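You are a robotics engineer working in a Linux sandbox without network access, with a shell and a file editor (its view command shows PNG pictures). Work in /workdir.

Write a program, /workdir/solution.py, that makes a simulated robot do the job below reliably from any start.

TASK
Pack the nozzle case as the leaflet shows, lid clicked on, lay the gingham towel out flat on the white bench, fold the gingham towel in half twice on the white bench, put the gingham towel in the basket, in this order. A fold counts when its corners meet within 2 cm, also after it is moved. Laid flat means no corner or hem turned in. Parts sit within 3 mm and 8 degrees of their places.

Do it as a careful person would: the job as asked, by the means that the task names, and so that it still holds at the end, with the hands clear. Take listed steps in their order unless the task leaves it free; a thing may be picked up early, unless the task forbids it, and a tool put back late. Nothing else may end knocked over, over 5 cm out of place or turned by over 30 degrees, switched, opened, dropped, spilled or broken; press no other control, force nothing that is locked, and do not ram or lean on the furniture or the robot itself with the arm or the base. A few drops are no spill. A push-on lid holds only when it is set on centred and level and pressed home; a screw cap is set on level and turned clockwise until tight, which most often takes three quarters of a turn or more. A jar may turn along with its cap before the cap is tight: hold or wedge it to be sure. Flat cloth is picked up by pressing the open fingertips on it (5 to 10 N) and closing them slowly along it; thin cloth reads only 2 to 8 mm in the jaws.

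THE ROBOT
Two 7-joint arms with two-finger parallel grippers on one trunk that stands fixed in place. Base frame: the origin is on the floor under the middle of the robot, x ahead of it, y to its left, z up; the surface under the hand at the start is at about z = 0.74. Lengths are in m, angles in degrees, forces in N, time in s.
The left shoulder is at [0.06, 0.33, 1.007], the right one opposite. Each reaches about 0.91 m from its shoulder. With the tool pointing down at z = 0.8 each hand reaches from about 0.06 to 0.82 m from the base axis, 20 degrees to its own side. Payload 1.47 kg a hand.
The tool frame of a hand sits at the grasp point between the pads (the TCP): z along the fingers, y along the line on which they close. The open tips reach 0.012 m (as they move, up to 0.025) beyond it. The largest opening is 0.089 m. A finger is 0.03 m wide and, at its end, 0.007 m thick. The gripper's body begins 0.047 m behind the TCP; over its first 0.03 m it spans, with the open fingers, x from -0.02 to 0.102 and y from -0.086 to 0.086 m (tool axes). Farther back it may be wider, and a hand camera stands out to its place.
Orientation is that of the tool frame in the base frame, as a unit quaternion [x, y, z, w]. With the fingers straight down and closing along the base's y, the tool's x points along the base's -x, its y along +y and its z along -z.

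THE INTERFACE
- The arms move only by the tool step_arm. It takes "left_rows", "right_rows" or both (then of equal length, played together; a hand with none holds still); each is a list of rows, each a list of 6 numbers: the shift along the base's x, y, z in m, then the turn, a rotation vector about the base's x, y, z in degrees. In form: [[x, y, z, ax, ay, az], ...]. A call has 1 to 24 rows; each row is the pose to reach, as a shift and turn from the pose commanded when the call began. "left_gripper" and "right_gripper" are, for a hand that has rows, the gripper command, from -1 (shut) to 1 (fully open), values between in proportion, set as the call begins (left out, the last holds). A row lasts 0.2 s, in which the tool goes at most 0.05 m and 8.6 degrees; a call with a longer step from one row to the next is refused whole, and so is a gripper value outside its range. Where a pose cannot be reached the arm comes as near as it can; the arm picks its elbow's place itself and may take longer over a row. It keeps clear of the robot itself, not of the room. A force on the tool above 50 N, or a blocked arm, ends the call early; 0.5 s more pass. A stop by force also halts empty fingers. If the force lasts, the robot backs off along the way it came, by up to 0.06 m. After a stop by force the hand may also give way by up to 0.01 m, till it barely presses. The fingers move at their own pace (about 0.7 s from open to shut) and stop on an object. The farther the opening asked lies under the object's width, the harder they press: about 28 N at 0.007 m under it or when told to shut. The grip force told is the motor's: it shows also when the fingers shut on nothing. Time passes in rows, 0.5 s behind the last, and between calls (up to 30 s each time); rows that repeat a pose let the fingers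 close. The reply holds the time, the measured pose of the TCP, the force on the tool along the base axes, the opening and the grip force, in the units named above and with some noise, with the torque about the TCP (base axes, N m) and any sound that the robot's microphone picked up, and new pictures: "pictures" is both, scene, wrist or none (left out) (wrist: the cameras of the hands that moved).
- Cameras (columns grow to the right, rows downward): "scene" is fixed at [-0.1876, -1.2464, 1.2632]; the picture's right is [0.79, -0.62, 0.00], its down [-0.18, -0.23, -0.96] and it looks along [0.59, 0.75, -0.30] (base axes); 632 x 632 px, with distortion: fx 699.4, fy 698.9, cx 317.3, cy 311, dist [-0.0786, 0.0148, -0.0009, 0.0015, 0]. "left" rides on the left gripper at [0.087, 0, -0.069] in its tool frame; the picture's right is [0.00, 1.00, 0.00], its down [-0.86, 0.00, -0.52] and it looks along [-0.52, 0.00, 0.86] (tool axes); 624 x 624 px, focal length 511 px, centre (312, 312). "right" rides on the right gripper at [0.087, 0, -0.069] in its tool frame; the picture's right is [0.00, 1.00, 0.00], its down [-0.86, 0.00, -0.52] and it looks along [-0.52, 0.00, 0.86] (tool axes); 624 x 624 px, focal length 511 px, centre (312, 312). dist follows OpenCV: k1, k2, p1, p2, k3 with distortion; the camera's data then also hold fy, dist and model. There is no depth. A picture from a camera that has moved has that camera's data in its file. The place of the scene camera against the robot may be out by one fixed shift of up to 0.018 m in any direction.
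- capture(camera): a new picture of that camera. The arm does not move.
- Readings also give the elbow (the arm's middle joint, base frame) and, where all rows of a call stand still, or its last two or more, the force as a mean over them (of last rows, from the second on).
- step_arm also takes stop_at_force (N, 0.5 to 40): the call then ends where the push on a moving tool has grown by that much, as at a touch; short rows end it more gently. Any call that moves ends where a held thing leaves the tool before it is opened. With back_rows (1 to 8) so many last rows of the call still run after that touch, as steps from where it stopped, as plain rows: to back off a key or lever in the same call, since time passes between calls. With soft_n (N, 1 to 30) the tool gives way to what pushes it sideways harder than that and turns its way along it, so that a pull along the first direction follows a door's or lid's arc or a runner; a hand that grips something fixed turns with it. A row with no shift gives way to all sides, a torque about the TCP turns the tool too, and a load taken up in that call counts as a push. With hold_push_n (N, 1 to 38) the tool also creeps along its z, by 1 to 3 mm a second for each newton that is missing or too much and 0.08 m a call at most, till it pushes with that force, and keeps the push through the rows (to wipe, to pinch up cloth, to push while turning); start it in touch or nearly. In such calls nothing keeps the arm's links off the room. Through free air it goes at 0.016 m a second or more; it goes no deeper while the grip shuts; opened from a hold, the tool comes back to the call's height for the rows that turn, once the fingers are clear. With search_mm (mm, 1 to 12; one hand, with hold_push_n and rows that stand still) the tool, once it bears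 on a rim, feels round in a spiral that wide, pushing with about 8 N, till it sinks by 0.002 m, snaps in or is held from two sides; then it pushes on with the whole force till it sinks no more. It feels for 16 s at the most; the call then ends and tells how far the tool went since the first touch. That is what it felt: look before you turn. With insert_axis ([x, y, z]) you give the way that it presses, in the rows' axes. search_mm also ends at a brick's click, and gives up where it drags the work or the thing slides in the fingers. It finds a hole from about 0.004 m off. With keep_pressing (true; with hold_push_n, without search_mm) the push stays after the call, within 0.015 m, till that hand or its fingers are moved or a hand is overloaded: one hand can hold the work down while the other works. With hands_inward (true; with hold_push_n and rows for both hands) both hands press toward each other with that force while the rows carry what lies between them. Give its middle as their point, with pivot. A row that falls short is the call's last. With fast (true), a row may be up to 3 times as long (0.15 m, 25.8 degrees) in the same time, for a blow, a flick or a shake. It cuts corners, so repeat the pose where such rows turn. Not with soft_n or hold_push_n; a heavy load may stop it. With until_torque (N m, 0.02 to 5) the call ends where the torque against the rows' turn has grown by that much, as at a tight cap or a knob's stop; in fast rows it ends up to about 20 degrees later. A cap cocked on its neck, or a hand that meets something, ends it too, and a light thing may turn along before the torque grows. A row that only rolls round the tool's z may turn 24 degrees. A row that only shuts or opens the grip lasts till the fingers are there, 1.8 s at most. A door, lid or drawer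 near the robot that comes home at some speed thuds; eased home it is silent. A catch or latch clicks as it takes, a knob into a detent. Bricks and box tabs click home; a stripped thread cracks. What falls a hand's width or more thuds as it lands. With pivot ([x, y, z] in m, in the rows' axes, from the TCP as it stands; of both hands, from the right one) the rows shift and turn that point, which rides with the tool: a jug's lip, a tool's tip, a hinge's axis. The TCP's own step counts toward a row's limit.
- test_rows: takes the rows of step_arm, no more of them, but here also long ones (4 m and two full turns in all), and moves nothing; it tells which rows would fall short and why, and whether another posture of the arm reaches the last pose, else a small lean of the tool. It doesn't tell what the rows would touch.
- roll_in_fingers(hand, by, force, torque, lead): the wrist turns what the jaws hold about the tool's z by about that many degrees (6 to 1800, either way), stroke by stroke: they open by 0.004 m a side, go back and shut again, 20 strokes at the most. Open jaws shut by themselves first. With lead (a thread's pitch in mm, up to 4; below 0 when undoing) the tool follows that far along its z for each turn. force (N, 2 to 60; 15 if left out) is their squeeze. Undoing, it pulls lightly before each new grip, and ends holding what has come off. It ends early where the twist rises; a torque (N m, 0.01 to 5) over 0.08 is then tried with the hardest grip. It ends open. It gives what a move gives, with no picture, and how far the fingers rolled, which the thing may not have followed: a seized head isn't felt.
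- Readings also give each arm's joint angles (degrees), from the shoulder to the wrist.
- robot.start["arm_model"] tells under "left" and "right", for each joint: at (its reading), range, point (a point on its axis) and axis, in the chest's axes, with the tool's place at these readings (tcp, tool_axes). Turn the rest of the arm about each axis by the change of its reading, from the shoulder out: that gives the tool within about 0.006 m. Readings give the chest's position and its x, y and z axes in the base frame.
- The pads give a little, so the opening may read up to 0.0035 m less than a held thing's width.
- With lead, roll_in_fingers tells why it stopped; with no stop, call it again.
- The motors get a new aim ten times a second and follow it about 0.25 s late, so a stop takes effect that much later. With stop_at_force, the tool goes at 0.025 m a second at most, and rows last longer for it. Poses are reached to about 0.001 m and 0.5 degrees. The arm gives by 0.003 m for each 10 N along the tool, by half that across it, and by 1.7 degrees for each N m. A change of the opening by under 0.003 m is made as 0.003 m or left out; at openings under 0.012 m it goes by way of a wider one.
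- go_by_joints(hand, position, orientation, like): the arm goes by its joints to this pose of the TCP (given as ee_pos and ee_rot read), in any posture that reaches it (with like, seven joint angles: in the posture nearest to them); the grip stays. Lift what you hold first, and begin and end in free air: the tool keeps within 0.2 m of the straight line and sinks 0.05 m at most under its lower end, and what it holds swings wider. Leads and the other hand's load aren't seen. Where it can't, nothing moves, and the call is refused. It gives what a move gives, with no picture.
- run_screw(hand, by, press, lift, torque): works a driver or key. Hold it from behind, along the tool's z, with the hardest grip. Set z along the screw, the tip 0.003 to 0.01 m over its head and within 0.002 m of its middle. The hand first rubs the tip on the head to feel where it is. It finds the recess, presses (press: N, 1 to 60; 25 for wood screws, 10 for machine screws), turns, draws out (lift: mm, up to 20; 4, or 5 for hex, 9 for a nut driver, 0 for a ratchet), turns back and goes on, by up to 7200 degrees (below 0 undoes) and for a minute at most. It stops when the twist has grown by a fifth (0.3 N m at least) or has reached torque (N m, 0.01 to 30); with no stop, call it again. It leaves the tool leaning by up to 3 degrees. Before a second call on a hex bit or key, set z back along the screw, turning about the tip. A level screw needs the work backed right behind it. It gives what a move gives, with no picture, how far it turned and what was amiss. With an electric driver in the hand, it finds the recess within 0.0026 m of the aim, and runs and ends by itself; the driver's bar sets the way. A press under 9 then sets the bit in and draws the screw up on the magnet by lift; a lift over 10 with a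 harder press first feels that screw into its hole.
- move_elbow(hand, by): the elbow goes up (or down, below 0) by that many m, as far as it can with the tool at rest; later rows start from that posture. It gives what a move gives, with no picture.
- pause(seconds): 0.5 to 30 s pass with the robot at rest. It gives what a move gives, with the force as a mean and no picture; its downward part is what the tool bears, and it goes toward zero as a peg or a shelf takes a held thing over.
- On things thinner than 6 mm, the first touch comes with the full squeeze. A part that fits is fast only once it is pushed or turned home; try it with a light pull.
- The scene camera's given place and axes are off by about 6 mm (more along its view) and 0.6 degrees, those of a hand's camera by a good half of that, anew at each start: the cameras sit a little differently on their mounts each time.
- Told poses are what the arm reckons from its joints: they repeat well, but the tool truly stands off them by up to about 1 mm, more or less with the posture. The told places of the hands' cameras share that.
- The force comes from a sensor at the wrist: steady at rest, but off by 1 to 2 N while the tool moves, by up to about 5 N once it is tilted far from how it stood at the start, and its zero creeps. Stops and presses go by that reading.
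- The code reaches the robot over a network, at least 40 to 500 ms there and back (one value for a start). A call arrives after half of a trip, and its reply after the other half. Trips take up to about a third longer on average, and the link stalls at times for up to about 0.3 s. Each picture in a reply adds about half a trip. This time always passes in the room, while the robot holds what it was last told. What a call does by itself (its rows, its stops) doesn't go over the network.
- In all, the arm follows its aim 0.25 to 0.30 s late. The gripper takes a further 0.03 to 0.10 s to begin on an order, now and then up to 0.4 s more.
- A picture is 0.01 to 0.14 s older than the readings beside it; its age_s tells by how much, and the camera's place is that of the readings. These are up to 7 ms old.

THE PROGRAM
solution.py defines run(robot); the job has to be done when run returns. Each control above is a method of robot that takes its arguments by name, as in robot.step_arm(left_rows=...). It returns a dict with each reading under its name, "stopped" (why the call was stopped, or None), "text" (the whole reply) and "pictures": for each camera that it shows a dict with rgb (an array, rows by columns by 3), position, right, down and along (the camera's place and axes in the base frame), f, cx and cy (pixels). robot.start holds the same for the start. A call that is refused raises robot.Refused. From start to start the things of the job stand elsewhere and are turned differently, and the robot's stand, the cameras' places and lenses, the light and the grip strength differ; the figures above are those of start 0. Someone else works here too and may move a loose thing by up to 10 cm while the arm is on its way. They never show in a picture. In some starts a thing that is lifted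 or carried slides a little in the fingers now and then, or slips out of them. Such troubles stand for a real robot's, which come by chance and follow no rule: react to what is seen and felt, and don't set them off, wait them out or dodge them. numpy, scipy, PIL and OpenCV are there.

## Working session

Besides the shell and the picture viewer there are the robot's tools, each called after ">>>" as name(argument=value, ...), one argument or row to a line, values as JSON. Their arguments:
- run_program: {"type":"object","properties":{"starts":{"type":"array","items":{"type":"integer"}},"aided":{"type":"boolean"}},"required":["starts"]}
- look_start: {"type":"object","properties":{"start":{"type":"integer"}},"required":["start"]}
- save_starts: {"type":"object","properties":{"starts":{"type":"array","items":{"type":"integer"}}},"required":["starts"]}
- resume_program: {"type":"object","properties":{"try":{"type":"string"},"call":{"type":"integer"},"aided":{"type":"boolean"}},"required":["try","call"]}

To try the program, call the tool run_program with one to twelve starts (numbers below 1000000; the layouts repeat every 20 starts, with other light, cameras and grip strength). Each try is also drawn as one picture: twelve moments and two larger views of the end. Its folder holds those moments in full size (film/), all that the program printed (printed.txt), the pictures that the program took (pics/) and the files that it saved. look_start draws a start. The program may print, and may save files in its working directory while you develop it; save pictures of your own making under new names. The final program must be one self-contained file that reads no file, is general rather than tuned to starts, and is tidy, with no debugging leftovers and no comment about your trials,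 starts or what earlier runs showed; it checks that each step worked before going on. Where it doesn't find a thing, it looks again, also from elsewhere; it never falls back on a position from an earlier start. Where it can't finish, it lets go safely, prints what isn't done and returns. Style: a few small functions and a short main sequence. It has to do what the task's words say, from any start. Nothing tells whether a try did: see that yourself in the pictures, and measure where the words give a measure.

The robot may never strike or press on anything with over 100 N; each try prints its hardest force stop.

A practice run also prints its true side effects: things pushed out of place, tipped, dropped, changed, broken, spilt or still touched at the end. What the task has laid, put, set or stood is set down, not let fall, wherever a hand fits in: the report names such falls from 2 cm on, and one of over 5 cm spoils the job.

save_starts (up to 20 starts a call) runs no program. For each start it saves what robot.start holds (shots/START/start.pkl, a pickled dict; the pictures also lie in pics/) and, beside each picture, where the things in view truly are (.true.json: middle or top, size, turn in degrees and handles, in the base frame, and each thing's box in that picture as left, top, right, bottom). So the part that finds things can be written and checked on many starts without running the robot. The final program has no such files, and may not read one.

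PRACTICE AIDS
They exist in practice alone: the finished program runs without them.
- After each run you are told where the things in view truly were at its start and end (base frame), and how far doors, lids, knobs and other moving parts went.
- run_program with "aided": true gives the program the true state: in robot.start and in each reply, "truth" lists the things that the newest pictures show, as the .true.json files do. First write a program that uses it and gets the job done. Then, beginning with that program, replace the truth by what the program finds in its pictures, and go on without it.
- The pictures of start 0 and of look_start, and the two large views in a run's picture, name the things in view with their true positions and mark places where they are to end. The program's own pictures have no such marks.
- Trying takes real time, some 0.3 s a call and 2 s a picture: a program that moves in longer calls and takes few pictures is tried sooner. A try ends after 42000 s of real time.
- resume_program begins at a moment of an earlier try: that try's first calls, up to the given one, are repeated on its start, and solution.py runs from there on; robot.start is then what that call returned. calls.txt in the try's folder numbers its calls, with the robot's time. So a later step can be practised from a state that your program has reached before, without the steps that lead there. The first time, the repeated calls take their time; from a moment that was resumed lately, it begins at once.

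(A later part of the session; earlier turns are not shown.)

```bash
cd /workdir && cat m_r5.py q.py queue.json; cat m_log.py; cat devhook.py; cat t_fake.py
```

```text
exec(open('/workdir/m_r3.py').read())
def run(robot):
    Q=json.load(open('/workdir/queue.json')); v=Q.pop(0); json.dump(Q,open('/workdir/queue.json','w')); print({k:x for k,x in v.items() if k not in ('view','bench','rmount')})
    arms=Arms(robot); arms.yaw={'left':180,'right':180}
    arms.mount['left']=(np.array([0.00476, -0.03864, -0.10738]),1)
    bench=Bench(*v['bench']); arms.elbow_limit=bench.middle+bench.half+BASKET[0]-.06
    grip={}
    for h in BOTH:
        p=arms.at(h); p[:3]+=rotation(p).apply([0,0,FINGER]); grip[h]=pose(p,p[2],p[3]); grip[h][0]+=v.get('slack',0)/2000*-OUTER[h]
    for h,lean,rise in zip(BOTH,v['lean'],v.get('rise',(0,0))):
        grip.update(leaning({h:grip[h]+[0,0,rise,0,0,0]},lean,ASIDE))
    drag,run_up=v.get('drag',.04),v.get('run_up',.025)
    end=np.array([bench.front+.19,bench.middle-bench.half+.015+.136+drag+run_up])
    _carry=carry
    def c(a,g,s,**o):
        r=_carry(a,g,s,**o)
        if o.get('rest'): tell(arms,'hang')
        return r
    globals()['carry']=c
    grip=lay(arms,grip,.136,end,ASIDE,drag=drag,height=v.get('height',.018),run_up=run_up); tell(arms,'laid')
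    print([np.round(arms.at(h)[3:]).tolist() for h in BOTH],[arms.last[h+'_contact_force'] for h in BOTH])
    release(arms,grip,v.get('open',.02)); reach(arms,beside(grip),[0.12]); tell(arms,'fold2')
    if v.get('stow'): globals()['carry']=_carry; stow(arms,bench); tell(arms,'basket')
import json,sys
base=dict(view='/workdir/runs/026_start1111/012_left_overview.pkl',bench=[.2527,.071,.248],rmount=[-0.00114,-0.03977,-0.0997])
json.dump([{**eval('dict('+a+')'),**base} for a in sys.argv[1:]],open('/workdir/queue.json','w'))
[]trace('free_bench','find_basket','weave_shift','corner_shift','edge_shift','touch_down')
TAG=['start']; STAGE=['']
_survey=survey
def survey(arms,bench):
    view,s=_survey(arms,bench)
    log('STATE',TAG[0],np.round(s.sides*1000).astype(int).tolist(),np.round(s.blunt*1000).astype(int).tolist(),'%.3f'%s.area); return view,s
def after(name,tag=None,state=None):
    f=globals()[name]
    def g(arms,*a,**k):
        if state: TAG[0]=state(*a)
        try: r=f(arms,*a,**k)
        except Setback as e: log('MISS',name,e); TAG[0]+='miss'; raise
        if name=='stretch': log('GAP %.0f'%((r['left'][1]-r['right'][1])*1000))
        if tag and STAGE[0]: scene(arms,tag+STAGE[0])
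        return r
    globals()[name]=g
after('pinch','pinched'); after('lay','laid'); after('stretch'); after('take_crease','pinched')
after('spread',state=lambda b,s,side,flip:f'spread{"nf"[int(flip)]}{side}'); after('iron',state=lambda *a:'wiped'); after('knead_corner',state=lambda s,i,inset,*a:'flat' if inset<.03 else 'tease%d'%i)
after('fold_once',state=lambda *a:'fold1'); after('fold_again',state=lambda *a:'fold2'); after('centre')
_carry=carry
def carry(arms,grip,stops,**o):
    r=_carry(arms,grip,stops,**o)
    if STAGE[0] and (o.get('rest') or STAGE[0]=='3'): scene(arms,'hang'+STAGE[0])
    return r

def stage(name,tag):
    f=globals()[name]
    def g(arms,*a,**k):
        STAGE[0]=tag; log('STEP',name,arms.last['time_s'])
        try: return f(arms,*a,**k)
        except Exception as e: log('SETBACK',name,repr(e)[:150]); raise
    globals()[name]=g
for n,t in (('pack_nozzles',''),('close_lid',''),('flatten',''),('fold_once','1'),('fold_again','2'),('stow','3'),('stand_down',''),('put_down','')): stage(n,t)
trace('find_box','pick_nozzle','held_foot','set_nozzle','empty_pegs','pick_lid','press_lid','align_lid')
_to_basket=to_basket
def to_basket(arms,*a):
    log('   w0.000 hold_push  o%.1f'%(arms.opening('left')*1000)); log('SCENE x_pinched3'); _to_basket(arms,*a)
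_lies_in=lies_in
def lies_in(s,b):
    r=_lies_in(s,b)
    if r: log('STATE basket',np.round(s.sides*1000).astype(int).tolist())
    return r
import pickle, os, time, builtins
np.set_printoptions(precision=4, suppress=True, linewidth=200)
START=int(os.getcwd().split('start')[-1].split('_')[0]) if 'start' in os.getcwd() else -1
T0=time.time(); _log=open('log.txt','a'); _n=[0]; TRUTH={}
def log(*a):
    _log.write(' '.join(str(x) for x in a)+'\n'); _log.flush()
def short(x):
    if isinstance(x,(Arms,View)): return ''
    if hasattr(x,'_fields') and hasattr(x,'name'): return x.name
    if isinstance(x,(tuple,list)): return '('+' '.join(short(y) for y in x)+')'
    if isinstance(x,dict): return '{'+' '.join(k[0]+':'+short(y) for k,y in x.items())+'}'
    if isinstance(x,np.ndarray) and x.size>16: return 'arr'
    if isinstance(x,float): return '%.4f'%x
    if callable(x): return ''
    return str(x).replace('\n','')
def trace(*names):
    for name in names:
        def wrapf(f,name=name):
            def g(*a,**k):
                try: r=f(*a,**k)
                except Exception as e: log('  !',name,short(a),'RAISED',repr(e)[:200]); raise
                log('  >',name,short(a)[:150],'=',short(r)[:300]); return r
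            return g
        globals()[name]=wrapf(globals()[name])
_look=Arms.look
def save(self,cam,p,tag):
    _n[0]+=1; name=f'{_n[0]:03d}_{cam}_{tag}'; q=dict(p); rgb=q.pop('rgb'); cv2.imwrite(name+'.png',rgb[...,::-1])
    q['last']={k:x for k,x in self.last.items() if k not in('pictures','truth','text','arm_model')}; q['mount']=self.mount.get(cam); return name,q
def look(self,hand):
    import sys
    v=_look(self,hand); fr=sys._getframe(1)
    name,q=save(self,hand,self.last['pictures'][hand],fr.f_code.co_name.replace('<','').replace('>','')); q['truth']=self.last.get('truth'); pickle.dump(q,open(name+'.pkl','wb'))
    log('LOOK',name,'t=',self.last['time_s'],'real=%.0f'%(time.time()-T0),'mountq %.2f'%self.mount[hand][1]); logtruth(q['truth'])
    return v
Arms.look=look
def scene(self,tag):
    r=self.robot.capture(camera='scene'); name,q=save(self,'scene',r['pictures']['scene'],tag); q['truth']=r.get('truth'); pickle.dump(q,open(name+'.pkl','wb')); log('SCENE',name); logtruth(q['truth'])
def logtruth(T):
    for t in T or []:
        if t['name']=='gingham towel':
            s=str(t['own_corners'])+' top %s open %s'%(t['top_z'],t['lies_open'])
            if TRUTH.get('towel')!=s: TRUTH['towel']=s; log('     TRUE towel',s)
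        elif 'nozzle' in t['name'] and 'leaflet' not in t['name']:
            key=(t['name'],)+tuple(np.round(np.array(t['centre'])/0.004).astype(int))
            if key not in TRUTH: TRUTH[key]=1; log('     TRUE',t['name'],t['centre'],t['yaw'],'tilt',t['tilt'],t['foot_top_z'])
_play=Arms.play
def play(self,rows,width=None,**o):
    try: return _play(self,rows,width,**o)
    finally:
        l=self.last
        if 'pictures' not in o: log('   ',l['time_s'],*[f"{h[0]}{np.round(self.at(h),4).tolist()[:3]}y{self.at(h)[3]:.0f} F{l[h+'_contact_force']} o{l[h+'_opening']*1000:.1f} e{np.round(l[h+'_elbow'],2).tolist()}" for h in rows],'' if width is None else 'w%.3f'%width,o or '',('STOP '+l['stopped'][:110]) if l['stopped'] else '',*[x for x in l['text'].split('\n') if x.startswith('heard') or 'leant' in x])
Arms.play=play
# offline: kinematic stand-in for the robot, to catch plain errors and refused rows
import sys,os,pickle,numpy as np
os.makedirs('/tmp/fk_start0',exist_ok=True); os.chdir('/tmp/fk_start0')
exec(open("/workdir/solution.py").read().replace(">400: raise",">4000: raise")); LIMIT=9999
LAY=pickle.load(open('/workdir/layouts.pkl','rb'))
class Fake:
    def __init__(s):
        s.start=dict(pickle.load(open('/workdir/shots/0/start.pkl','rb'))); s.start['pictures']={}; s.last=dict(s.start); s.notes=[]
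    def step_arm(s,**k):
        l=dict(s.last); l['stopped']=None; l['text']=''
        for h in BOTH:
            if h+'_rows' in k:
                R=np.array(k[h+'_rows']); d=np.diff(np.vstack([np.zeros(6),R]),axis=0)
                assert np.linalg.norm(d[:,:3],axis=1).max()<=0.05 and np.linalg.norm(d[:,3:],axis=1).max()<=8.6,(h,np.abs(d).max(0))
                l[h+'_ee_pos']=(np.array(l[h+'_ee_pos'])+R[-1,:3]).tolist(); r=Rotation.from_rotvec(R[-1,3:],degrees=True)*Rotation.from_quat(l[h+'_ee_rot']); l[h+'_ee_rot']=r.as_quat().tolist()
                if h+'_gripper' in k: l[h+'_opening']=max((k[h+'_gripper']+1)*WIDE/2,0.005)
                if k.get('hold_push_n') in (6,8,10) and k.get(h+'_gripper')==-1: s.notes.append(h[0]+'%.0f/%.0f/%.0f'%tuple(A.at(h)[3:]))
        l['time_s']+=0.2*len(R)+0.7; s.last=l; return l
    def move_elbow(s,**k): return s.last
    def capture(s,**k): return None
wrist=scene=lambda *a:None; corner_shift=weave_shift=edge_shift=lambda *a:np.zeros(2); Arms.view=lambda s,h:None; Arms.look=lambda s,h:None
def rect(x,y,dx,dy):
    c=np.array([[x,y+dy/2],[x,y-dy/2],[x+dx,y-dy/2],[x+dx,y+dy/2]])
    return Shape(np.vstack([np.linspace(c[k-1],c[k],50) for k in range(4)]),c,np.array([dy,dx,dy,dx]),np.zeros(4),dx*dy/TOWEL.prod())
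for n in (0,2,6,13,14):
    DONE=[0]; r=Fake(); A=Arms(r); l=LAY[n]; b=Bench(l['front']-0.005,(l['tray']+l['basket'])/2,abs(l['tray']-l['basket'])/2); f,m,h=b; A.elbow_limit=m+h+.171
    s=rect(f+.03,m-.01,.312,.473); towel_shape=lambda v:s
    survey(A,b); spread(A,b,rect(f+.15,m,.1,.28),NEAR,True); survey(A,b); centre(A,b,rect(f+.08,m,.3,.47)); spread(A,b,rect(f+.04,m,.3,.47),NEAR,False); survey(A,b)
    iron(A,b,s,NEAR); survey(A,b); [knead_corner(A,s,i,.034,(.044,.059,WIDE)) for i in range(4)]; survey(A,b); k=1 if m>0.04 else -1; fold_once(A,b,None,s); y=np.clip(.03+.04*k,m-.06,m+.06); survey(A,b)
    _rel=release
    def release(a,g,w=0.028): r.notes.append('|'+' '.join('%.0f/%.0f'%tuple(A.at(h)[4:]) for h in g)); _rel(a,g,w)
    fold_again(A,b,None,rect(np.clip(.36,f+.06,f+.075)-.025,y,.237,.312)); survey(A,b)
    to_basket(A,take_crease(A,rect(f+.07,m-.05,.237,.156),20),np.r_[f+.18,m+.39,5]); put_down(A,b); release=_rel
    print(n,'%.2f %.2f %.3f'%b,k,*r.notes[4:],round(A.last['time_s']))
```

```bash
cd /workdir && cat src/c_case.py src/d_see.py
```

```text
# ---------------------------------------------------------------- seeing the case, its lid and the nozzles

TRAY, PLATE, CARRY = 0.744, 0.756, 0.85
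Box = namedtuple("Box", "name size height tints contrast")
CASE = Box("nozzle case", np.array([0.057, 0.158]), 0.006, (0.33, 0.26), 0.45)
LID = Box("lid", np.array([0.056, 0.157]), 0.051, (0.06, 0.1, 0.14), 0.13)
Nozzle = namedtuple("Nozzle", "name height tip grip width row")
LARGE = Nozzle("large nozzle", 0.0325, 0.0063, 0.034, 0.0212, 0.0115)
SMALL = Nozzle("small nozzle", 0.0302, 0.0026, 0.032, 0.015, -0.014)
PEGS = [(kind, along) for kind in (LARGE, SMALL) for along in np.arange(1.5, -2, -1) * 0.0372]


def tealness(view):
    red, green, blue = cv2.GaussianBlur(view.rgb, (0, 0), 0.8).transpose(2, 0, 1) + 12
    teal = np.log((green + blue) / (2 * red))
    return teal - np.percentile(teal[view.grey > np.median(view.grey)], 30)


def box_sides(view, teal, box, places, full, foot=TRAY):
    """How clearly each side of a box shows (0 to 1), for each of its places (x, y, heading)."""
    normal = np.array([[1, 0], [-1, 0], [0, 1], [0, -1]])[:, None]
    rim = (normal + np.abs(normal[..., ::-1]) * np.linspace(-0.85, 0.85, 10)[:, None]) * box.size / 2
    axes = np.stack([unit(places[:, 2]), unit(places[:, 2] + 90)], 1)[:, None]
    rim, normal = places[:, None, None, :2] + rim @ axes, normal @ axes
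    z = foot + box.height * (((view.position[:2] - rim) * normal).sum(-1) < 0)
    seen, drop = view.sees(at_height(rim, z), 4), 0
    for d in (0.0005, 0.0015, 0.004):
        inner, outer = (view.sample(teal, at_height(rim + s * d * normal, z)) for s in (-1, 1))
        drop += np.clip((inner - outer) / full, -1, 1) / 3
    return (drop * seen).sum(-1) / np.maximum(seen.sum(-1), 5)


def fit_box(view, box, guess, span=0.012, full=None):
    """The place of a box near a guess, or None unless a long side and an end show clearly."""
    teal, full = tealness(view), full or box.contrast
    place, _ = search(lambda p: box_sides(view, teal, box, p, full).sum(1), guess, np.array([span, span, 6]), steps=9)
    sides = box_sides(view, teal, box, place[None], full)[0]
    return place if min(sides[:2].max(), sides[2:].max()) > 0.45 else None


def find_box(view, box):
    """The place of the case (strong teal) or of the lid (pale teal); None if it is not seen."""
    teal = cv2.GaussianBlur(tealness(view), (0, 0), 1.5)
    if box is LID:
        teal *= 1 - cv2.dilate(cv2.erode(np.uint8(teal > 0.33), np.ones((7, 7))), np.ones((15, 15)))
    for tint in box.tints:
        _, blobs, stats, _ = cv2.connectedComponentsWithStats(np.uint8(teal > tint))
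        for blob in np.flatnonzero(stats[1:, cv2.CC_STAT_AREA] > 600) + 1:
            spots = view.on_plane(np.argwhere(blobs == blob)[:, ::-1], TRAY + box.height / 2)
            centre, size, angle = cv2.minAreaRect(np.float32(spots))
            if np.all(np.abs(np.log(np.sort(size) / box.size)) < 0.35 + 5 * box.height):
                place = fit_box(view, box, np.r_[centre, wrap(angle + 90 * (size[0] > size[1]), period=180)])
                if place is not None:
                    return place


def tip_score(view, kind, feet):
    """How much the picture looks like an upright nozzle on each foot: a dark hole in a crisp, lone ring."""
    light = np.log(view.grey + 10)
    detail = np.minimum(np.abs(light - cv2.GaussianBlur(light, (0, 0), 2)) / 0.12, 1)
    around = at_height(unit(np.arange(0, 360, 22.5)), 0.0)

    def ring(image, radius):
        return view.sample(image, feet[:, None] + around * radius + [0, 0, kind.height])
    wall = np.maximum(ring(light, kind.tip), ring(light, kind.tip + 0.002))
    dark = np.sort(np.clip((wall - ring(light, 0.4 * kind.tip).mean(1, keepdims=True)) / 0.35, -1, 1))[:, :6]
    crisp = ring(detail, kind.tip) + 0.5 * ring(detail, 0.7 * kind.tip) - ring(detail, kind.tip + 0.003)
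    return dark.mean(1) + crisp.mean(1) - 0.3 * ring(light, kind.tip + 0.003).std(1)


def fit_nozzle(view, kind, guess, span, foot=TRAY):
    return search(lambda xy: tip_score(view, kind, at_height(xy, foot)), guess, span, int(span / 0.0005) | 5, 2)


def loose_nozzle(view, kind, case, not_at):
    """The clearest nozzle of a kind that stands beside the case, or None."""
    spots = view.on_plane(np.mgrid[24:600:2, 24:600:2].reshape(2, -1).T, TRAY + kind.height)
    local = (spots - case[:2]) @ unit(case[2] + np.array([0, 90])).T
    free = np.any(np.abs(local) > CASE.size / 2 + 0.01, 1)
    for spot in not_at:
        free &= np.linalg.norm(spots - spot, axis=1) > 0.008
    scores = tip_score(view, kind, at_height(spots[free], TRAY))
    return spots[free][np.argmax(scores)] if scores.max() > 1.3 else None


def peg_at(case, kind, along):
    return case[:2] + kind.row * unit(case[2]) + along * unit(case[2] + 90)


def empty_pegs(view, case):
    return [(kind, along) for kind, along in PEGS
            if fit_nozzle(view, kind, peg_at(case, kind, along), 0.002, PLATE)[1] < 1.55]


# ---------------------------------------------------------------- packing the case

def look_around(arms, near, height, finder, what, hand="right"):
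    """Looks down at a point, then from around it, till the finder sees what it is after."""
    for shift in [(0, 0), (-0.08, 0.1), (-0.08, -0.1), (0.08, -0.1), (0.08, 0.1)]:
        try:
            arms.move({hand: overhead(hand, np.add(near[:2], shift), BENCH + height)})
        except Setback:
            continue
        view = arms.look(hand)
        found = finder(view)
        if found is not None:
            return found, view
    raise Setback(f"cannot see the {what}")


def survey_case(arms, near):
    """Finds the case again and looks at it from straight above."""
    for _ in range(3):
        aim = near[:2] - [0.06, 0]
        near, view = look_around(arms, aim, 0.33, lambda v: find_box(v, CASE), CASE.name)
        if np.linalg.norm(view.position[:2] - near[:2]) < 0.09:
            break
    return near, view


def pick_nozzle(arms, kind, spot, yaw):
    """Takes the nozzle seen at a spot; returns where it stood, or None if it is not there."""
    for _ in range(3):
        arms.move({"right": pose(spot, 0.835, yaw)}, width=kind.width + 0.013)
        spot, score = fit_nozzle(arms.look("right"), kind, spot, 0.012)
        if score < 1.5:
            return None
        if np.linalg.norm(spot - arms.at("right")[:2]) < 0.004:
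            break
    arms.move({"right": pose(spot, 0.808, yaw)})
    if not arms.move({"right": pose(spot, TRAY + kind.grip, yaw)}, step=0.005, stop_at_force=5):
        arms.hold(RIGHT, width=0)
    taken = abs(arms.opening("right") - kind.width) < 0.003
    if not taken:
        arms.hold(RIGHT, width=kind.width + 0.013)
    arms.move({"right": pose(spot, CARRY, yaw)})
    return spot if taken else None


def held_foot(arms, view, kind):
    """Where the held nozzle's foot is, from the TCP; the cone reads thinner as it slides down."""
    if arms.opening("right") < kind.width - 0.008:
        raise Setback(f"the {kind.name} slipped out")
    here, slides = arms.at("right"), np.linspace(-0.014, 0.014, 57)
    feet = at_height(slides[:, None] * unit(here[3]), 2.4 * (arms.opening("right") - kind.width) - kind.grip)
    tips, around = here[:3] + feet[:, None] + [0, 0, kind.height], at_height(unit(np.arange(0, 360, 11.25)), 0.0)
    inner, ring, outer = (view.sample(np.log(view.grey + 10), tips + around * (kind.tip + r)) for r in (-6e-4, 0, 6e-4))
    best = np.argmax(np.minimum(np.abs(inner - ring) + np.abs(outer - ring), 0.5).mean(1))
    return feet[best] * ([1, 1, 1] if abs(slides[best]) > 0.0035 else [0, 0, 1])


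def set_nozzle(arms, xy, z, foot):
    """Lowers the held nozzle till it touches; tells how far above z its foot stopped."""
    yaw = arms.at("right")[3]
    arms.move({"right": pose(xy - foot[:2], z + 0.025 - foot[2], yaw)})
    arms.move({"right": pose(xy - foot[:2], z - 0.007 - foot[2], yaw)}, step=0.005, stop_at_force=3)
    return arms.at("right")[2] + foot[2] - z


def let_go(arms, hands, by=0.008, height=0.06):
    arms.hold(hands, width=max(arms.opening(hand) for hand in hands) + by)
    arms.rise(hands, height)


def stand_down(arms):
    """Stands whatever the right hand holds down where it is and lifts the hand clear."""
    here = arms.at("right")
    if arms.last["right_gripper_force"] > 5 and arms.opening("right") > 0.005:
        arms.move({"right": pose(here[:2], TRAY + 0.02, here[3])}, step=0.005, stop_at_force=4)
    let_go(arms, RIGHT)


def seat_nozzle(arms, kind, along, case, origin):
    """Carries the held nozzle to its peg; one that does not go on is put back where it stood."""
    for _ in range(4):
        arms.move({"right": pose(peg_at(case, kind, along), CARRY, case[2] + 180)})
        view = arms.look("right")
        foot, seen = held_foot(arms, view, kind), fit_box(view, CASE, case)
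        case = survey_case(arms, case)[0] if seen is None else seen
        if seen is not None and np.linalg.norm(peg_at(case, kind, along) - arms.at("right")[:2]) < 0.005:
            if set_nozzle(arms, peg_at(case, kind, along), PLATE, foot) < 0.011:
                return let_go(arms, RIGHT)
            arms.rise(RIGHT, 0.03)
    arms.move({"right": pose(origin, CARRY, case[2] + 180)})
    set_nozzle(arms, origin, TRAY, held_foot(arms, arms.look("right"), kind))
    let_go(arms, RIGHT)


def pack_nozzles(arms):
    """Fills the pegs in the leaflet's order, large nozzles first; returns the place of the case."""
    case, _ = look_around(arms, (0.5, -0.33), 0.5, lambda v: find_box(v, CASE), CASE.name)
    not_at = []
    for _ in range(16):
        arms.move({"right": overhead("right", case[:2] - [0.06, 0], BENCH + 0.33)}, width=WIDE)
        case, view = survey_case(arms, case)
        empty = empty_pegs(view, case)
        if not empty:
            return case
        kind, along = empty[0]
        spot = loose_nozzle(view, kind, case, not_at)
        if spot is None:
            spot, _ = look_around(arms, case[:2] - 0.12 * unit(case[2]), 0.28,
                                  lambda v: loose_nozzle(v, kind, case, not_at), kind.name)
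        origin = pick_nozzle(arms, kind, spot, case[2] + 180)
        if origin is None:
            not_at = not_at[-3:] + [spot]
        else:
            not_at = []
            seat_nozzle(arms, kind, along, case, origin)
    raise Setback("the nozzles do not all sit on their pegs")


def pick_lid(arms, lid, foot):
    """Takes the lid across its width, a little off its middle so that the camera sees its end."""
    yaw = wrap(lid[2] + 90, 150, 180)
    grip = lid[:2] - 0.005 * unit(yaw)
    arms.move({"right": [pose(grip, 0.85, yaw), pose(grip, foot + 0.08, yaw)]}, width=0.076)
    if not arms.move({"right": pose(grip, foot + 0.046, yaw)}, step=0.005, stop_at_force=5):
        arms.hold(RIGHT, width=0)
    taken = abs(arms.opening("right") - LID.size[0]) < 0.005
    if not taken:
        arms.hold(RIGHT, width=0.076)
    arms.move({"right": pose(grip, 0.86, yaw)})
    return taken


def align_lid(arms, case):
    """The pose that brings the held lid straight over the case."""
    for _ in range(3):
        yaw = wrap(case[2] + 90, 150, 180)
        arms.move({"right": pose(case[:2] - 0.035 * unit(yaw), 0.86, yaw)})
        view, here = arms.look("right"), arms.at("right")
        if arms.opening("right") < LID.size[0] - 0.01:
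            raise Setback("the lid slipped out")
        seen = fit_box(view, CASE, case, full=0.12)
        if seen is not None:
            slides = np.linspace(-0.007, 0.025, 129)
            places = at_height(here[:2] + slides[:, None] * unit(here[3]), here[3] - 90)
            end = box_sides(view, tealness(view), LID, places, 0.25, here[2] - 0.047)[:, 3]
            yaw = wrap(seen[2] + 90, yaw, 180)
            return pose(seen[:2] - (slides[np.argmax(end)] + 0.0015) * unit(yaw), 0.86, yaw), seen
        arms.move({"right": pose(here[:2], 0.95, yaw)})
        case = survey_case(arms, case)[0]
    raise Setback("lost sight of the case")


def press_lid(arms, case):
    """Presses the middle of the lid with shut fingertips; tells whether it is home."""
    yaw = arms.at("right")[3]
    arms.move({"right": pose(case[:2], 0.85, yaw)})
    arms.move({"right": pose(case[:2], 0.84, yaw)}, width=0, rest=3)
    arms.move({"right": pose(case[:2], 0.815, yaw)}, step=0.005, stop_at_force=4)
    arms.hold(RIGHT, rows=10, hold_push_n=36)
    arms.hold(RIGHT, rows=5, hold_push_n=6)
    top = arms.at("right")[2] - 0.0245
    arms.move({"right": pose(case[:2], 0.87, yaw)})
    return top < TRAY + CASE.height + LID.height + 0.002


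def close_lid(arms, case):
    case = survey_case(arms, case)[0]
    lid, foot = look_around(arms, case[:2] + 0.04 * unit(case[2]), 0.33, lambda v: find_box(v, LID), LID.name)[0], TRAY
    for _ in range(5):
        arms.move({"right": pose(lid[:2], 0.88, wrap(lid[2] + 90, 150, 180))}, width=WIDE)
        seen = fit_box(arms.look("right"), LID, lid) if foot == TRAY else lid
        if seen is None or not pick_lid(arms, seen, foot):
            lid = look_around(arms, lid, 0.33, lambda v: find_box(v, LID), LID.name)[0]
            continue
        over, case = align_lid(arms, case)
        arms.move({"right": [over, over - [0, 0, 0.045, 0, 0, 0]]}, step=0.025)
        arms.move({"right": over - [0, 0, 0.075, 0, 0, 0]}, step=0.003, stop_at_force=4)
        arms.hold(RIGHT, rows=4, hold_push_n=12)
        arms.hold(RIGHT, rows=2, hold_push_n=3)
        let_go(arms, RIGHT, by=0.015)
        if press_lid(arms, case):
            return
        lid, foot = case, PLATE
    raise Setback("the lid does not click on")


# ---------------------------------------------------------------- seeing the bench, the towel and the basket

TOWEL = np.array([0.473, 0.312])
BASKET, RIM = np.array([0.231, 0.306]), 0.785
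Bench = namedtuple("Bench", "front middle half")


def disc(mm):
    return cv2.getStructuringElement(cv2.MORPH_ELLIPSE, (2 * mm + 1, 2 * mm + 1))


class Plan:
    """A view redrawn from straight above, one pixel a millimetre, with x down the rows."""

    def __init__(self, view, centre=None, half=(300, 330), z=BENCH + 0.002):
        self.origin = (view.position[:2] + [0.04, 0] if centre is None else centre) - np.array(half) / 1000
        points = at_height(self.origin + np.mgrid[:2 * half[0] + 1, :2 * half[1] + 1].transpose(1, 2, 0) / 1000, z)
        white = np.median(view.rgb[view.grey > np.percentile(view.grey, 85)], 0)
        rgb = cv2.remap(view.rgb / white, np.float32(view.project(points)), None, cv2.INTER_LINEAR, borderValue=(0.7,) * 3)
        red, green, blue = np.log(cv2.GaussianBlur(rgb, (0, 0), 1) + 0.06).transpose(2, 0, 1)
        self.grey, self.brown = (red + green + blue) / 3, green - blue
        self.pink = np.minimum(red - green, (red + 2 * blue) / 3 - green + 0.03)

    def towel(self):
        red = cv2.dilate(cv2.erode(np.uint8(self.pink > 0.26), disc(1)), disc(22))
        return cv2.morphologyEx(red * (self.pink > 0.075), cv2.MORPH_CLOSE, disc(14))

    def outline(self, mask):
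        """The outline of the largest patch of a mask, in the base frame; None if there is none to speak of."""
        outlines = cv2.findContours(np.uint8(mask), cv2.RETR_EXTERNAL, cv2.CHAIN_APPROX_NONE)[0]
        outlines = [outline for outline in outlines if cv2.contourArea(outline) > 0.01 * mask.size]
        return self.origin + max(outlines, key=cv2.contourArea)[:, 0, ::-1] / 1000 if outlines else None


def free_bench(view):
    """The bench's front edge, and the middle and half the width of the free space around the towel, or None."""
    plan = Plan(view)
    towel = plan.towel()
    if plan.outline(towel) is None:
        return None
    middle = int(np.nonzero(towel)[1].mean())
    profile = np.median(np.exp(plan.grey[:, max(middle - 120, 0):middle + 120]), 1)
    front = np.argmax(profile[6:350] - profile[:344]) + 3
    grey = cv2.GaussianBlur(plan.grey, (0, 0), 1)
    edges = (np.abs(2 * grey - np.roll(grey, 4, 1) - np.roll(grey, -4, 1)) > 0.12) > cv2.dilate(towel, disc(25))
    taken = np.r_[0, np.flatnonzero(edges[front + 40:front + 340].sum(0) > 8), len(grey.T)]
    right, left = plan.origin[1] + np.array([taken[taken <= middle].max(), taken[taken > middle].min()]) / 1000
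    return Bench(plan.origin[0] + front / 1000, (left + right) / 2, (left - right) / 2)


def find_basket(view):
    """The middle of the basket and the heading of its length; None unless all of it is seen."""
    plan = Plan(view, z=RIM)
    outline = plan.outline(cv2.morphologyEx(np.uint8(plan.brown > 0.2), cv2.MORPH_OPEN, disc(2)))
    if outline is not None:
        centre, size, angle = cv2.minAreaRect(np.float32(outline))
        if np.all(np.abs(np.sort(size) - BASKET) < 0.015):
            return np.r_[centre, wrap(angle + 90 * (size[0] < size[1]), period=180)]


Shape = namedtuple("Shape", "outline corners sides blunt area")


def towel_shape(view, z=BENCH + 0.002):
    """The towel's corners (near left, near right, far right, far left), the sides after them and how blunt they are."""
    plan = Plan(view, z=z)
    outline = plan.outline(plan.towel())
    if outline is None:
        return None
    outwards = wrap(cv2.minAreaRect(np.float32(outline))[2], period=90) + np.array([135, 225, 315, 45])
    corners = outline[np.argmax(outline @ unit(outwards).T, 0)]
    blunt = []
    for corner, outward in zip(corners, outwards):
        around = outline[np.linalg.norm(outline - corner, axis=1) < 0.06] - corner
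        blunt.append((around @ unit(outward + np.array([-45, 45])).T).max(0).sum() / np.sqrt(2))
    sides = np.linalg.norm(np.roll(corners, -1, 0) - corners, axis=1)
    return Shape(outline, corners, sides, np.array(blunt), cv2.contourArea(np.float32(outline)) / TOWEL.prod())


def lies_in(shape, basket):
    if shape is None or shape.area < 0.2:
        return False
    return np.all(np.abs((shape.outline - basket[:2]) @ unit(basket[2] + np.array([90, 0])).T) < BASKET / 2)


def middle_line(shape):
    """The near and far ends of the line half way between the towel's left and right sides."""
    near, far = shape.corners[:2].mean(0), shape.corners[2:].mean(0)
    axes, length = unit(heading(far - near) + np.array([0, 90])), np.linalg.norm(far - near)
    local = (shape.outline - near) @ axes.T
    local = local[np.abs(local[:, 0] / length - 0.5) < 0.4]
    line = np.mean([np.polyfit(*local[local[:, 1] * side > 0].T, 1) for side in (-1, 1)], 0)
    return [near + np.array([along, np.polyval(line, along)]) @ axes for along in (0, length)]


def corner_shift(close, corner, outward, z=BENCH + 0.002):
    """How far a corner of the towel lies off its expected place in a close view; None if it is not there."""
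    plan = Plan(close, corner, (60, 60), z)
    outline = plan.outline(plan.towel())
    if outline is not None:
        out = (outline - corner) @ unit(outward) - np.maximum(np.linalg.norm(outline - corner, axis=1) - 0.03, 0) / 2
        shift = outline[out > out.max() - 0.0015].mean(0) - corner
        return shift if np.linalg.norm(shift) < 0.025 else None


def edge_shift(close, spot, outward):
    """How far the edge of the folded towel lies beyond a spot in a close view; None if it is not there."""
    plan = Plan(close, spot, (40, 60), BENCH + 0.012)
    outline = plan.outline(plan.towel())
    if outline is not None:
        out, along = ((outline - spot) @ unit(outward + np.array([0, 90])).T).T
        shift = out[np.abs(along) < 0.015].max(initial=-1)
        return shift * unit(outward) if abs(shift) < 0.025 else None


def weave_shift(close, far, spot):
    """How far the checks at a spot of a far view lie off it in a close view; None unless the two agree."""
    fit = cv2.matchTemplate(Plan(close, spot, (41, 41)).pink, Plan(far, spot, (30, 30)).pink, cv2.TM_CCOEFF_NORMED)
    return (np.array(np.unravel_index(fit.argmax(), fit.shape)) - 11) / 1000 if fit.max() > 0.55 else None
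```

```bash
cd /workdir && for r in 045 046 047 048 049; do echo == $r; cat runs/${r}_start1111/printed.txt | head -20; done; grep -n "take_crease\|w0.000\|w0.015\|w0.030" runs/049_start1111/log.txt | tail; cat m_r3.py; cat sumlog.py sumfold.py sumst.py | head -120
```

```text
== 045
{'lean': [60, 60]}
hang 23/28 y 11 9 -7 -12 x 2 0 -4 2 z 22 24 23 38 at [ 564. -172.] t 269.8
laid 15/16 y 8 -2 -7 0 x 1 -2 -1 1 z 1 1 7 13 at [566. -99.] t 272.9
[[180.0, 0.0, 60.0], [180.0, -0.0, 60.0]] [[-0.6, 0.6, -0.1], [1.0, -0.4, -0.1]]
fold2 15/16 y 8 -1 -7 0 x 0 -2 0 2 z 1 1 7 12 at [566. -99.] t 278.9
== 046
{'lean': [70, 70], 'height': 0.02}
hang 23/29 y 10 10 -8 -12 x 4 0 -4 1 z 23 25 24 41 at [ 564. -174.] t 270.3
laid 22/22 y 10 2 -10 -2 x 4 -1 -4 1 z 1 1 6 12 at [ 560. -104.] t 273.3
[[179.0, -0.0, 70.0], [180.0, -3.0, 65.0]] [[-0.2, -8.9, 16.2], [1.5, -2.2, 4.1]]
Traceback (most recent call last):
  File "solution.py", line 1146, in run
    release(arms,grip,v.get('open',.02)); reach(arms,beside(grip),[0.12]); tell(arms,'fold2')
    ~~~~~~~^^^^^^^^^^^^^^^^^^^^^^^^^^^^^
  File "solution.py", line 740, in release
    arms.move({hand: [p, pose(p, p[2] + 0.06, p[3])] for hand, p in back.items()})
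    ~~~~~~~~~^^^^^^^^^^^^^^^^^^^^^^^^^^^^^^^^^^^^^^^^^^^^^^^^^^^^^^^^^^^^^^^^^^^^^
  File "solution.py", line 216, in move
    return self.play({hand: r + r[-1:] * rest for hand, r in rows.items()}, **options)
           ~~~~~~~~~^^^^^^^^^^^^^^^^^^^^^^^^^^^^^^^^^^^^^^^^^^^^^^^^^^^^^^^^^^^^^^^^^^
  File "solution.py", line 1119, in play
    try: return _play(self,rows,width,**o)
== 047
{'lean': [60, 60], 'height': 0.011, 'open': 0.014}
hang 23/28 y 11 9 -7 -12 x 2 0 -4 2 z 22 24 23 38 at [ 564. -172.] t 269.8
laid 9/15 y 4 -3 -5 3 x 1 -2 -1 1 z 1 1 8 14 at [ 563. -106.] t 272.8
[[180.0, -0.0, 60.0], [180.0, -0.0, 59.0]] [[-0.5, -4.1, 8.0], [1.6, -2.7, 7.7]]
fold2 10/14 y 5 -2 -5 3 x 1 -2 -1 1 z 1 1 8 14 at [ 563. -106.] t 279.0
== 048
{'lean': [45, 45], 'height': 0.013}
hang 16/20 y 7 7 -6 -9 x 2 0 -2 2 z 24 23 22 35 at [ 564. -174.] t 269.1
laid 10/14 y 5 -2 -5 1 x 0 -2 0 2 z 1 1 7 14 at [ 566. -101.] t 271.8
[[180.0, 0.0, 45.0], [180.0, 0.0, 45.0]] [[-1.2, 0.2, -0.1], [1.2, -0.5, 0.8]]
fold2 10/13 y 5 -2 -5 1 x 0 -2 0 2 z 1 1 7 13 at [ 566. -101.] t 277.7
== 049
{'lean': [45, 45], 'height': 0.009, 'open': 0.014, 'stow': 1}
hang 21/25 y 10 9 -7 -11 x 2 -1 -3 2 z 22 25 22 35 at [ 565. -172.] t 269.1
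laid 11/14 y 6 -2 -5 2 x 1 -1 -1 0 z 1 1 8 14 at [ 566. -102.] t 271.8
[[180.0, 0.0, 45.0], [180.0, -0.0, 45.0]] [[-1.2, 0.0, 0.6], [1.7, -0.6, 3.2]]
fold2 11/14 y 6 -2 -5 1 x 1 -1 -1 0 z 1 1 8 14 at [ 566. -102.] t 277.8
basket 9/14 y 2 -2 -4 4 x -3 -1 0 3 z 6 7 15 18 at [530. 350.] t 324.4
26:    304.8 l[0.4481, 0.0527, 0.7729]y180 F[0.1, 0.0, -0.1] o30.4 e[0.17, 0.24, 1.27] w0.030  
27:    306.0 l[0.4483, 0.0526, 0.7698]y180 F[-0.1, -0.1, 0.1] o15.1 e[0.17, 0.24, 1.27] w0.015  
28:    307.6 l[0.4489, 0.0516, 0.7708]y180 F[-0.8, -0.8, 3.4] o3.6 e[0.17, 0.24, 1.27] w0.000  
import json
def truth(arms,tag):
    r=arms.robot.capture(camera='scene'); name,q=save(arms,'scene',r['pictures']['scene'],tag); q['truth']=r.get('truth'); pickle.dump(q,open(name+'.pkl','wb'))
    T=[t for t in r.get('truth') or [] if t['name']=='gingham towel']
    return np.array(T[0]['own_corners'])*1000 if T else np.zeros((4,3))
def tell(arms,tag):
    C=truth(arms,tag); R=(C-C.mean(0)).round().astype(int)
    print(tag,'%.0f/%.0f'%tuple(max(np.linalg.norm((a-b)[:k]) for a in C for b in C) for k in (2,3)),'y',*R[:,1],'x',*R[:,0],'z',*(C[:,2]-740).round().astype(int),'at',C.mean(0).round()[:2],'t',arms.last['time_s'])
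def even(arms,shape,stops,lean=0):
    grip=leaning(take_crease(arms,shape,20),lean,ASIDE); print('crease %.1f'%(arms.opening('left')*1000))
    for k,part in enumerate((stops[:1],stops[1:])):
        if not k: mid=middle_of(grip)
        grip=carry(arms,grip,[(*mid+along*ASIDE,BENCH+up,0) for along,up in part],step=0.02)
        if not k: tell(arms,'lifted')
    release(arms,grip)
trace('weave_shift')
def run(robot):
    Q=json.load(open('/workdir/queue.json')); v=Q.pop(0); json.dump(Q,open('/workdir/queue.json','w')); print({k:x for k,x in v.items() if k not in ('view','bench')})
    arms=Arms(robot); arms.yaw={'left':180,'right':180}
    p=pickle.load(open(v['view'],'rb')); p['rgb']=cv2.imread(v['view'][:-4]+'.png')[...,::-1]
    view=View(p,np.array(p['last']['left_ee_pos']),p['mount'][0]); shape=towel_shape(view); arms.mount['left']=(p['mount'][0],1)
    arms.mount['right']=(np.array(v['rmount']),1)
    bench=Bench(*v['bench']); arms.elbow_limit=bench.middle+bench.half+BASKET[0]-.06
    if not v.get('folded'):
        C=truth(arms,'start'); _over=over_middle
        def over(*a):
            g,t=_over(*a); g={h:p+[0,v.get('off',0)/1000,0,0,0,0] for h,p in g.items()}
            print('far spot off true middle %.1f'%(g['left'][1]*1000-C[:,1].mean()-np.tan(np.radians(t))*(g['left'][0]*1000-C[:,0].mean()))); return g,t
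        globals()['over_middle']=over
        _check=check_hold
        def check(arms,g,least): print('open',[round(arms.opening(h)*1000,1) for h in BOTH]); _check(arms,g,least)
        globals()['check_hold']=check
        fold_again(arms,bench,view,shape); tell(arms,'fold2')
    for stops in v.get('even',[]):
        even(arms,survey(arms,bench)[1],stops,v.get('lean',0)); tell(arms,'evened')
    if v.get('stow'): stow(arms,bench); tell(arms,'basket')
import sys,re,ast,numpy as np
for d in sys.argv[1:]:
    out=[]
    for l in open(d+'/log.txt'):
        m=re.match(r'\s+towel (\S*) (\[\[.*\]\]) top (\S+) open (\S+)',l)
        if m and m[1] and m[1]!='start':
            C=np.array(ast.literal_eval(m[2]))*1000; e=[np.linalg.norm(C[i]-C[(i+1)%4]) for i in range(4)]
            if m[1].startswith('flat'): out.append(f"{m[1]}[{' '.join('%.0f'%x for x in e)}]o{m[4]}z{(float(m[3])-.74)*1000:.0f}")
            elif m[1].startswith('fold1'): out.append(f"{m[1]}{(C[0]-C[3])[:2].round().astype(int).tolist()}{(C[1]-C[2])[:2].round().astype(int).tolist()}")
            else: out.append(f"{m[1]}:max{max(np.linalg.norm(p-q) for p in C for q in C):.0f}")
        elif l.startswith('shut'): out.append('s'+'/'.join('%.1f'%(float(x)*1000) for x in re.findall(r'o=(\S+)',l) if float(x)<0.085))
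        elif 'STOP' in l and 'changed by' not in l: out.append(l.split()[0]+':'+l.split('STOP stopped in')[-1][:48].strip())
        elif l.startswith('taut'):
            y=re.findall(r'[lr] \[\s*\S+\s+(\S+)',l); out.append('taut%.0f'%((float(y[0])-float(y[1]))*1000))
    print(d[-8:],' '.join(out))
import sys,re,ast,glob,numpy as np
# per stage: corner mismatch for fold order B
def fmt(v): return '('+' '.join('%d'%round(x) for x in v)+')'
for d in sorted(glob.glob(f'runs/{sys.argv[1]}_*')):
    L=open(d+'/log.txt').read().split('\n'); C=None; out=[]; tag=None; on=False
    def show(tag):
        if C is None: return
        if '1' in tag: out.append(f'\n    {tag} c0-c1{fmt(C[0]-C[1])} c3-c2{fmt(C[3]-C[2])} z{top:.0f}')
        else: out.append(f'\n    {tag} '+''.join(fmt(c) for c in C-np.r_[C.mean(0)[:2],740])+f' max{max(np.linalg.norm((p-q)[:2]) for p in C for q in C):.0f} z{top:.0f}')
    for i,l in enumerate(L):
        m=re.search(r'TRUE towel (\[\[.*\]\]) top (\S+)',l)
        if m: C,top=np.array(ast.literal_eval(m[1]))*1000,(float(m[2])-.74)*1000
        if tag and 'TRUE' not in l: show(tag); tag=None
        if l.startswith('SCENE'):
            t=l.split('_')[-1]
            if 'pinched' in t: on=True
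            if on and not t.startswith('pinched1') and not t.startswith('pinched2'): tag=t
        elif l.startswith('STATE') and on: show(l.split()[1]); out.append(' '.join(l.split()[2:]).replace(', ',' '))
        elif 'w0.000' in l and 'hold_push' in l and '> ' not in l: last='s'+'/'.join(re.findall(r' o(\d\S+)',l))
        elif l.startswith(('VAR','SETBACK','MISS')) and on: out.append(l[:50])
        if l.startswith('SCENE') and 'pinched' in l: out.append(last)
    if on: print(d[5:],*out)
import sys,re,glob
# compact story of each try: states, gaps, pinch openings, misses
for d in sorted(glob.glob(f'runs/{sys.argv[1]}_*')):
    if len(sys.argv)>2 and not any(d.endswith(x) for x in sys.argv[2:]): continue
    out=[]; on=False
    for l in open(d+'/log.txt'):
        l=l.strip()
        if l.startswith('STEP flatten'): on=True
        if not on: continue
        if l.startswith('STATE'): out.append(l[6:].replace(', ',',').replace('miss','!').replace('spread','s'))
        elif l.startswith('GAP'): out.append('g'+l[4:])
        elif l.startswith('MISS'): out.append('<'+l[5:60]+'>')
        elif 'w0.000' in l and 'hold_push' in l and '> ' not in l: out.append('o'+'/'.join(re.findall(r' o(\d\S+)',l)))
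    s=' '.join(out); print(d.split('start')[-1],s[:int(1500 if len(sys.argv)>2 else 900)]); print()
```

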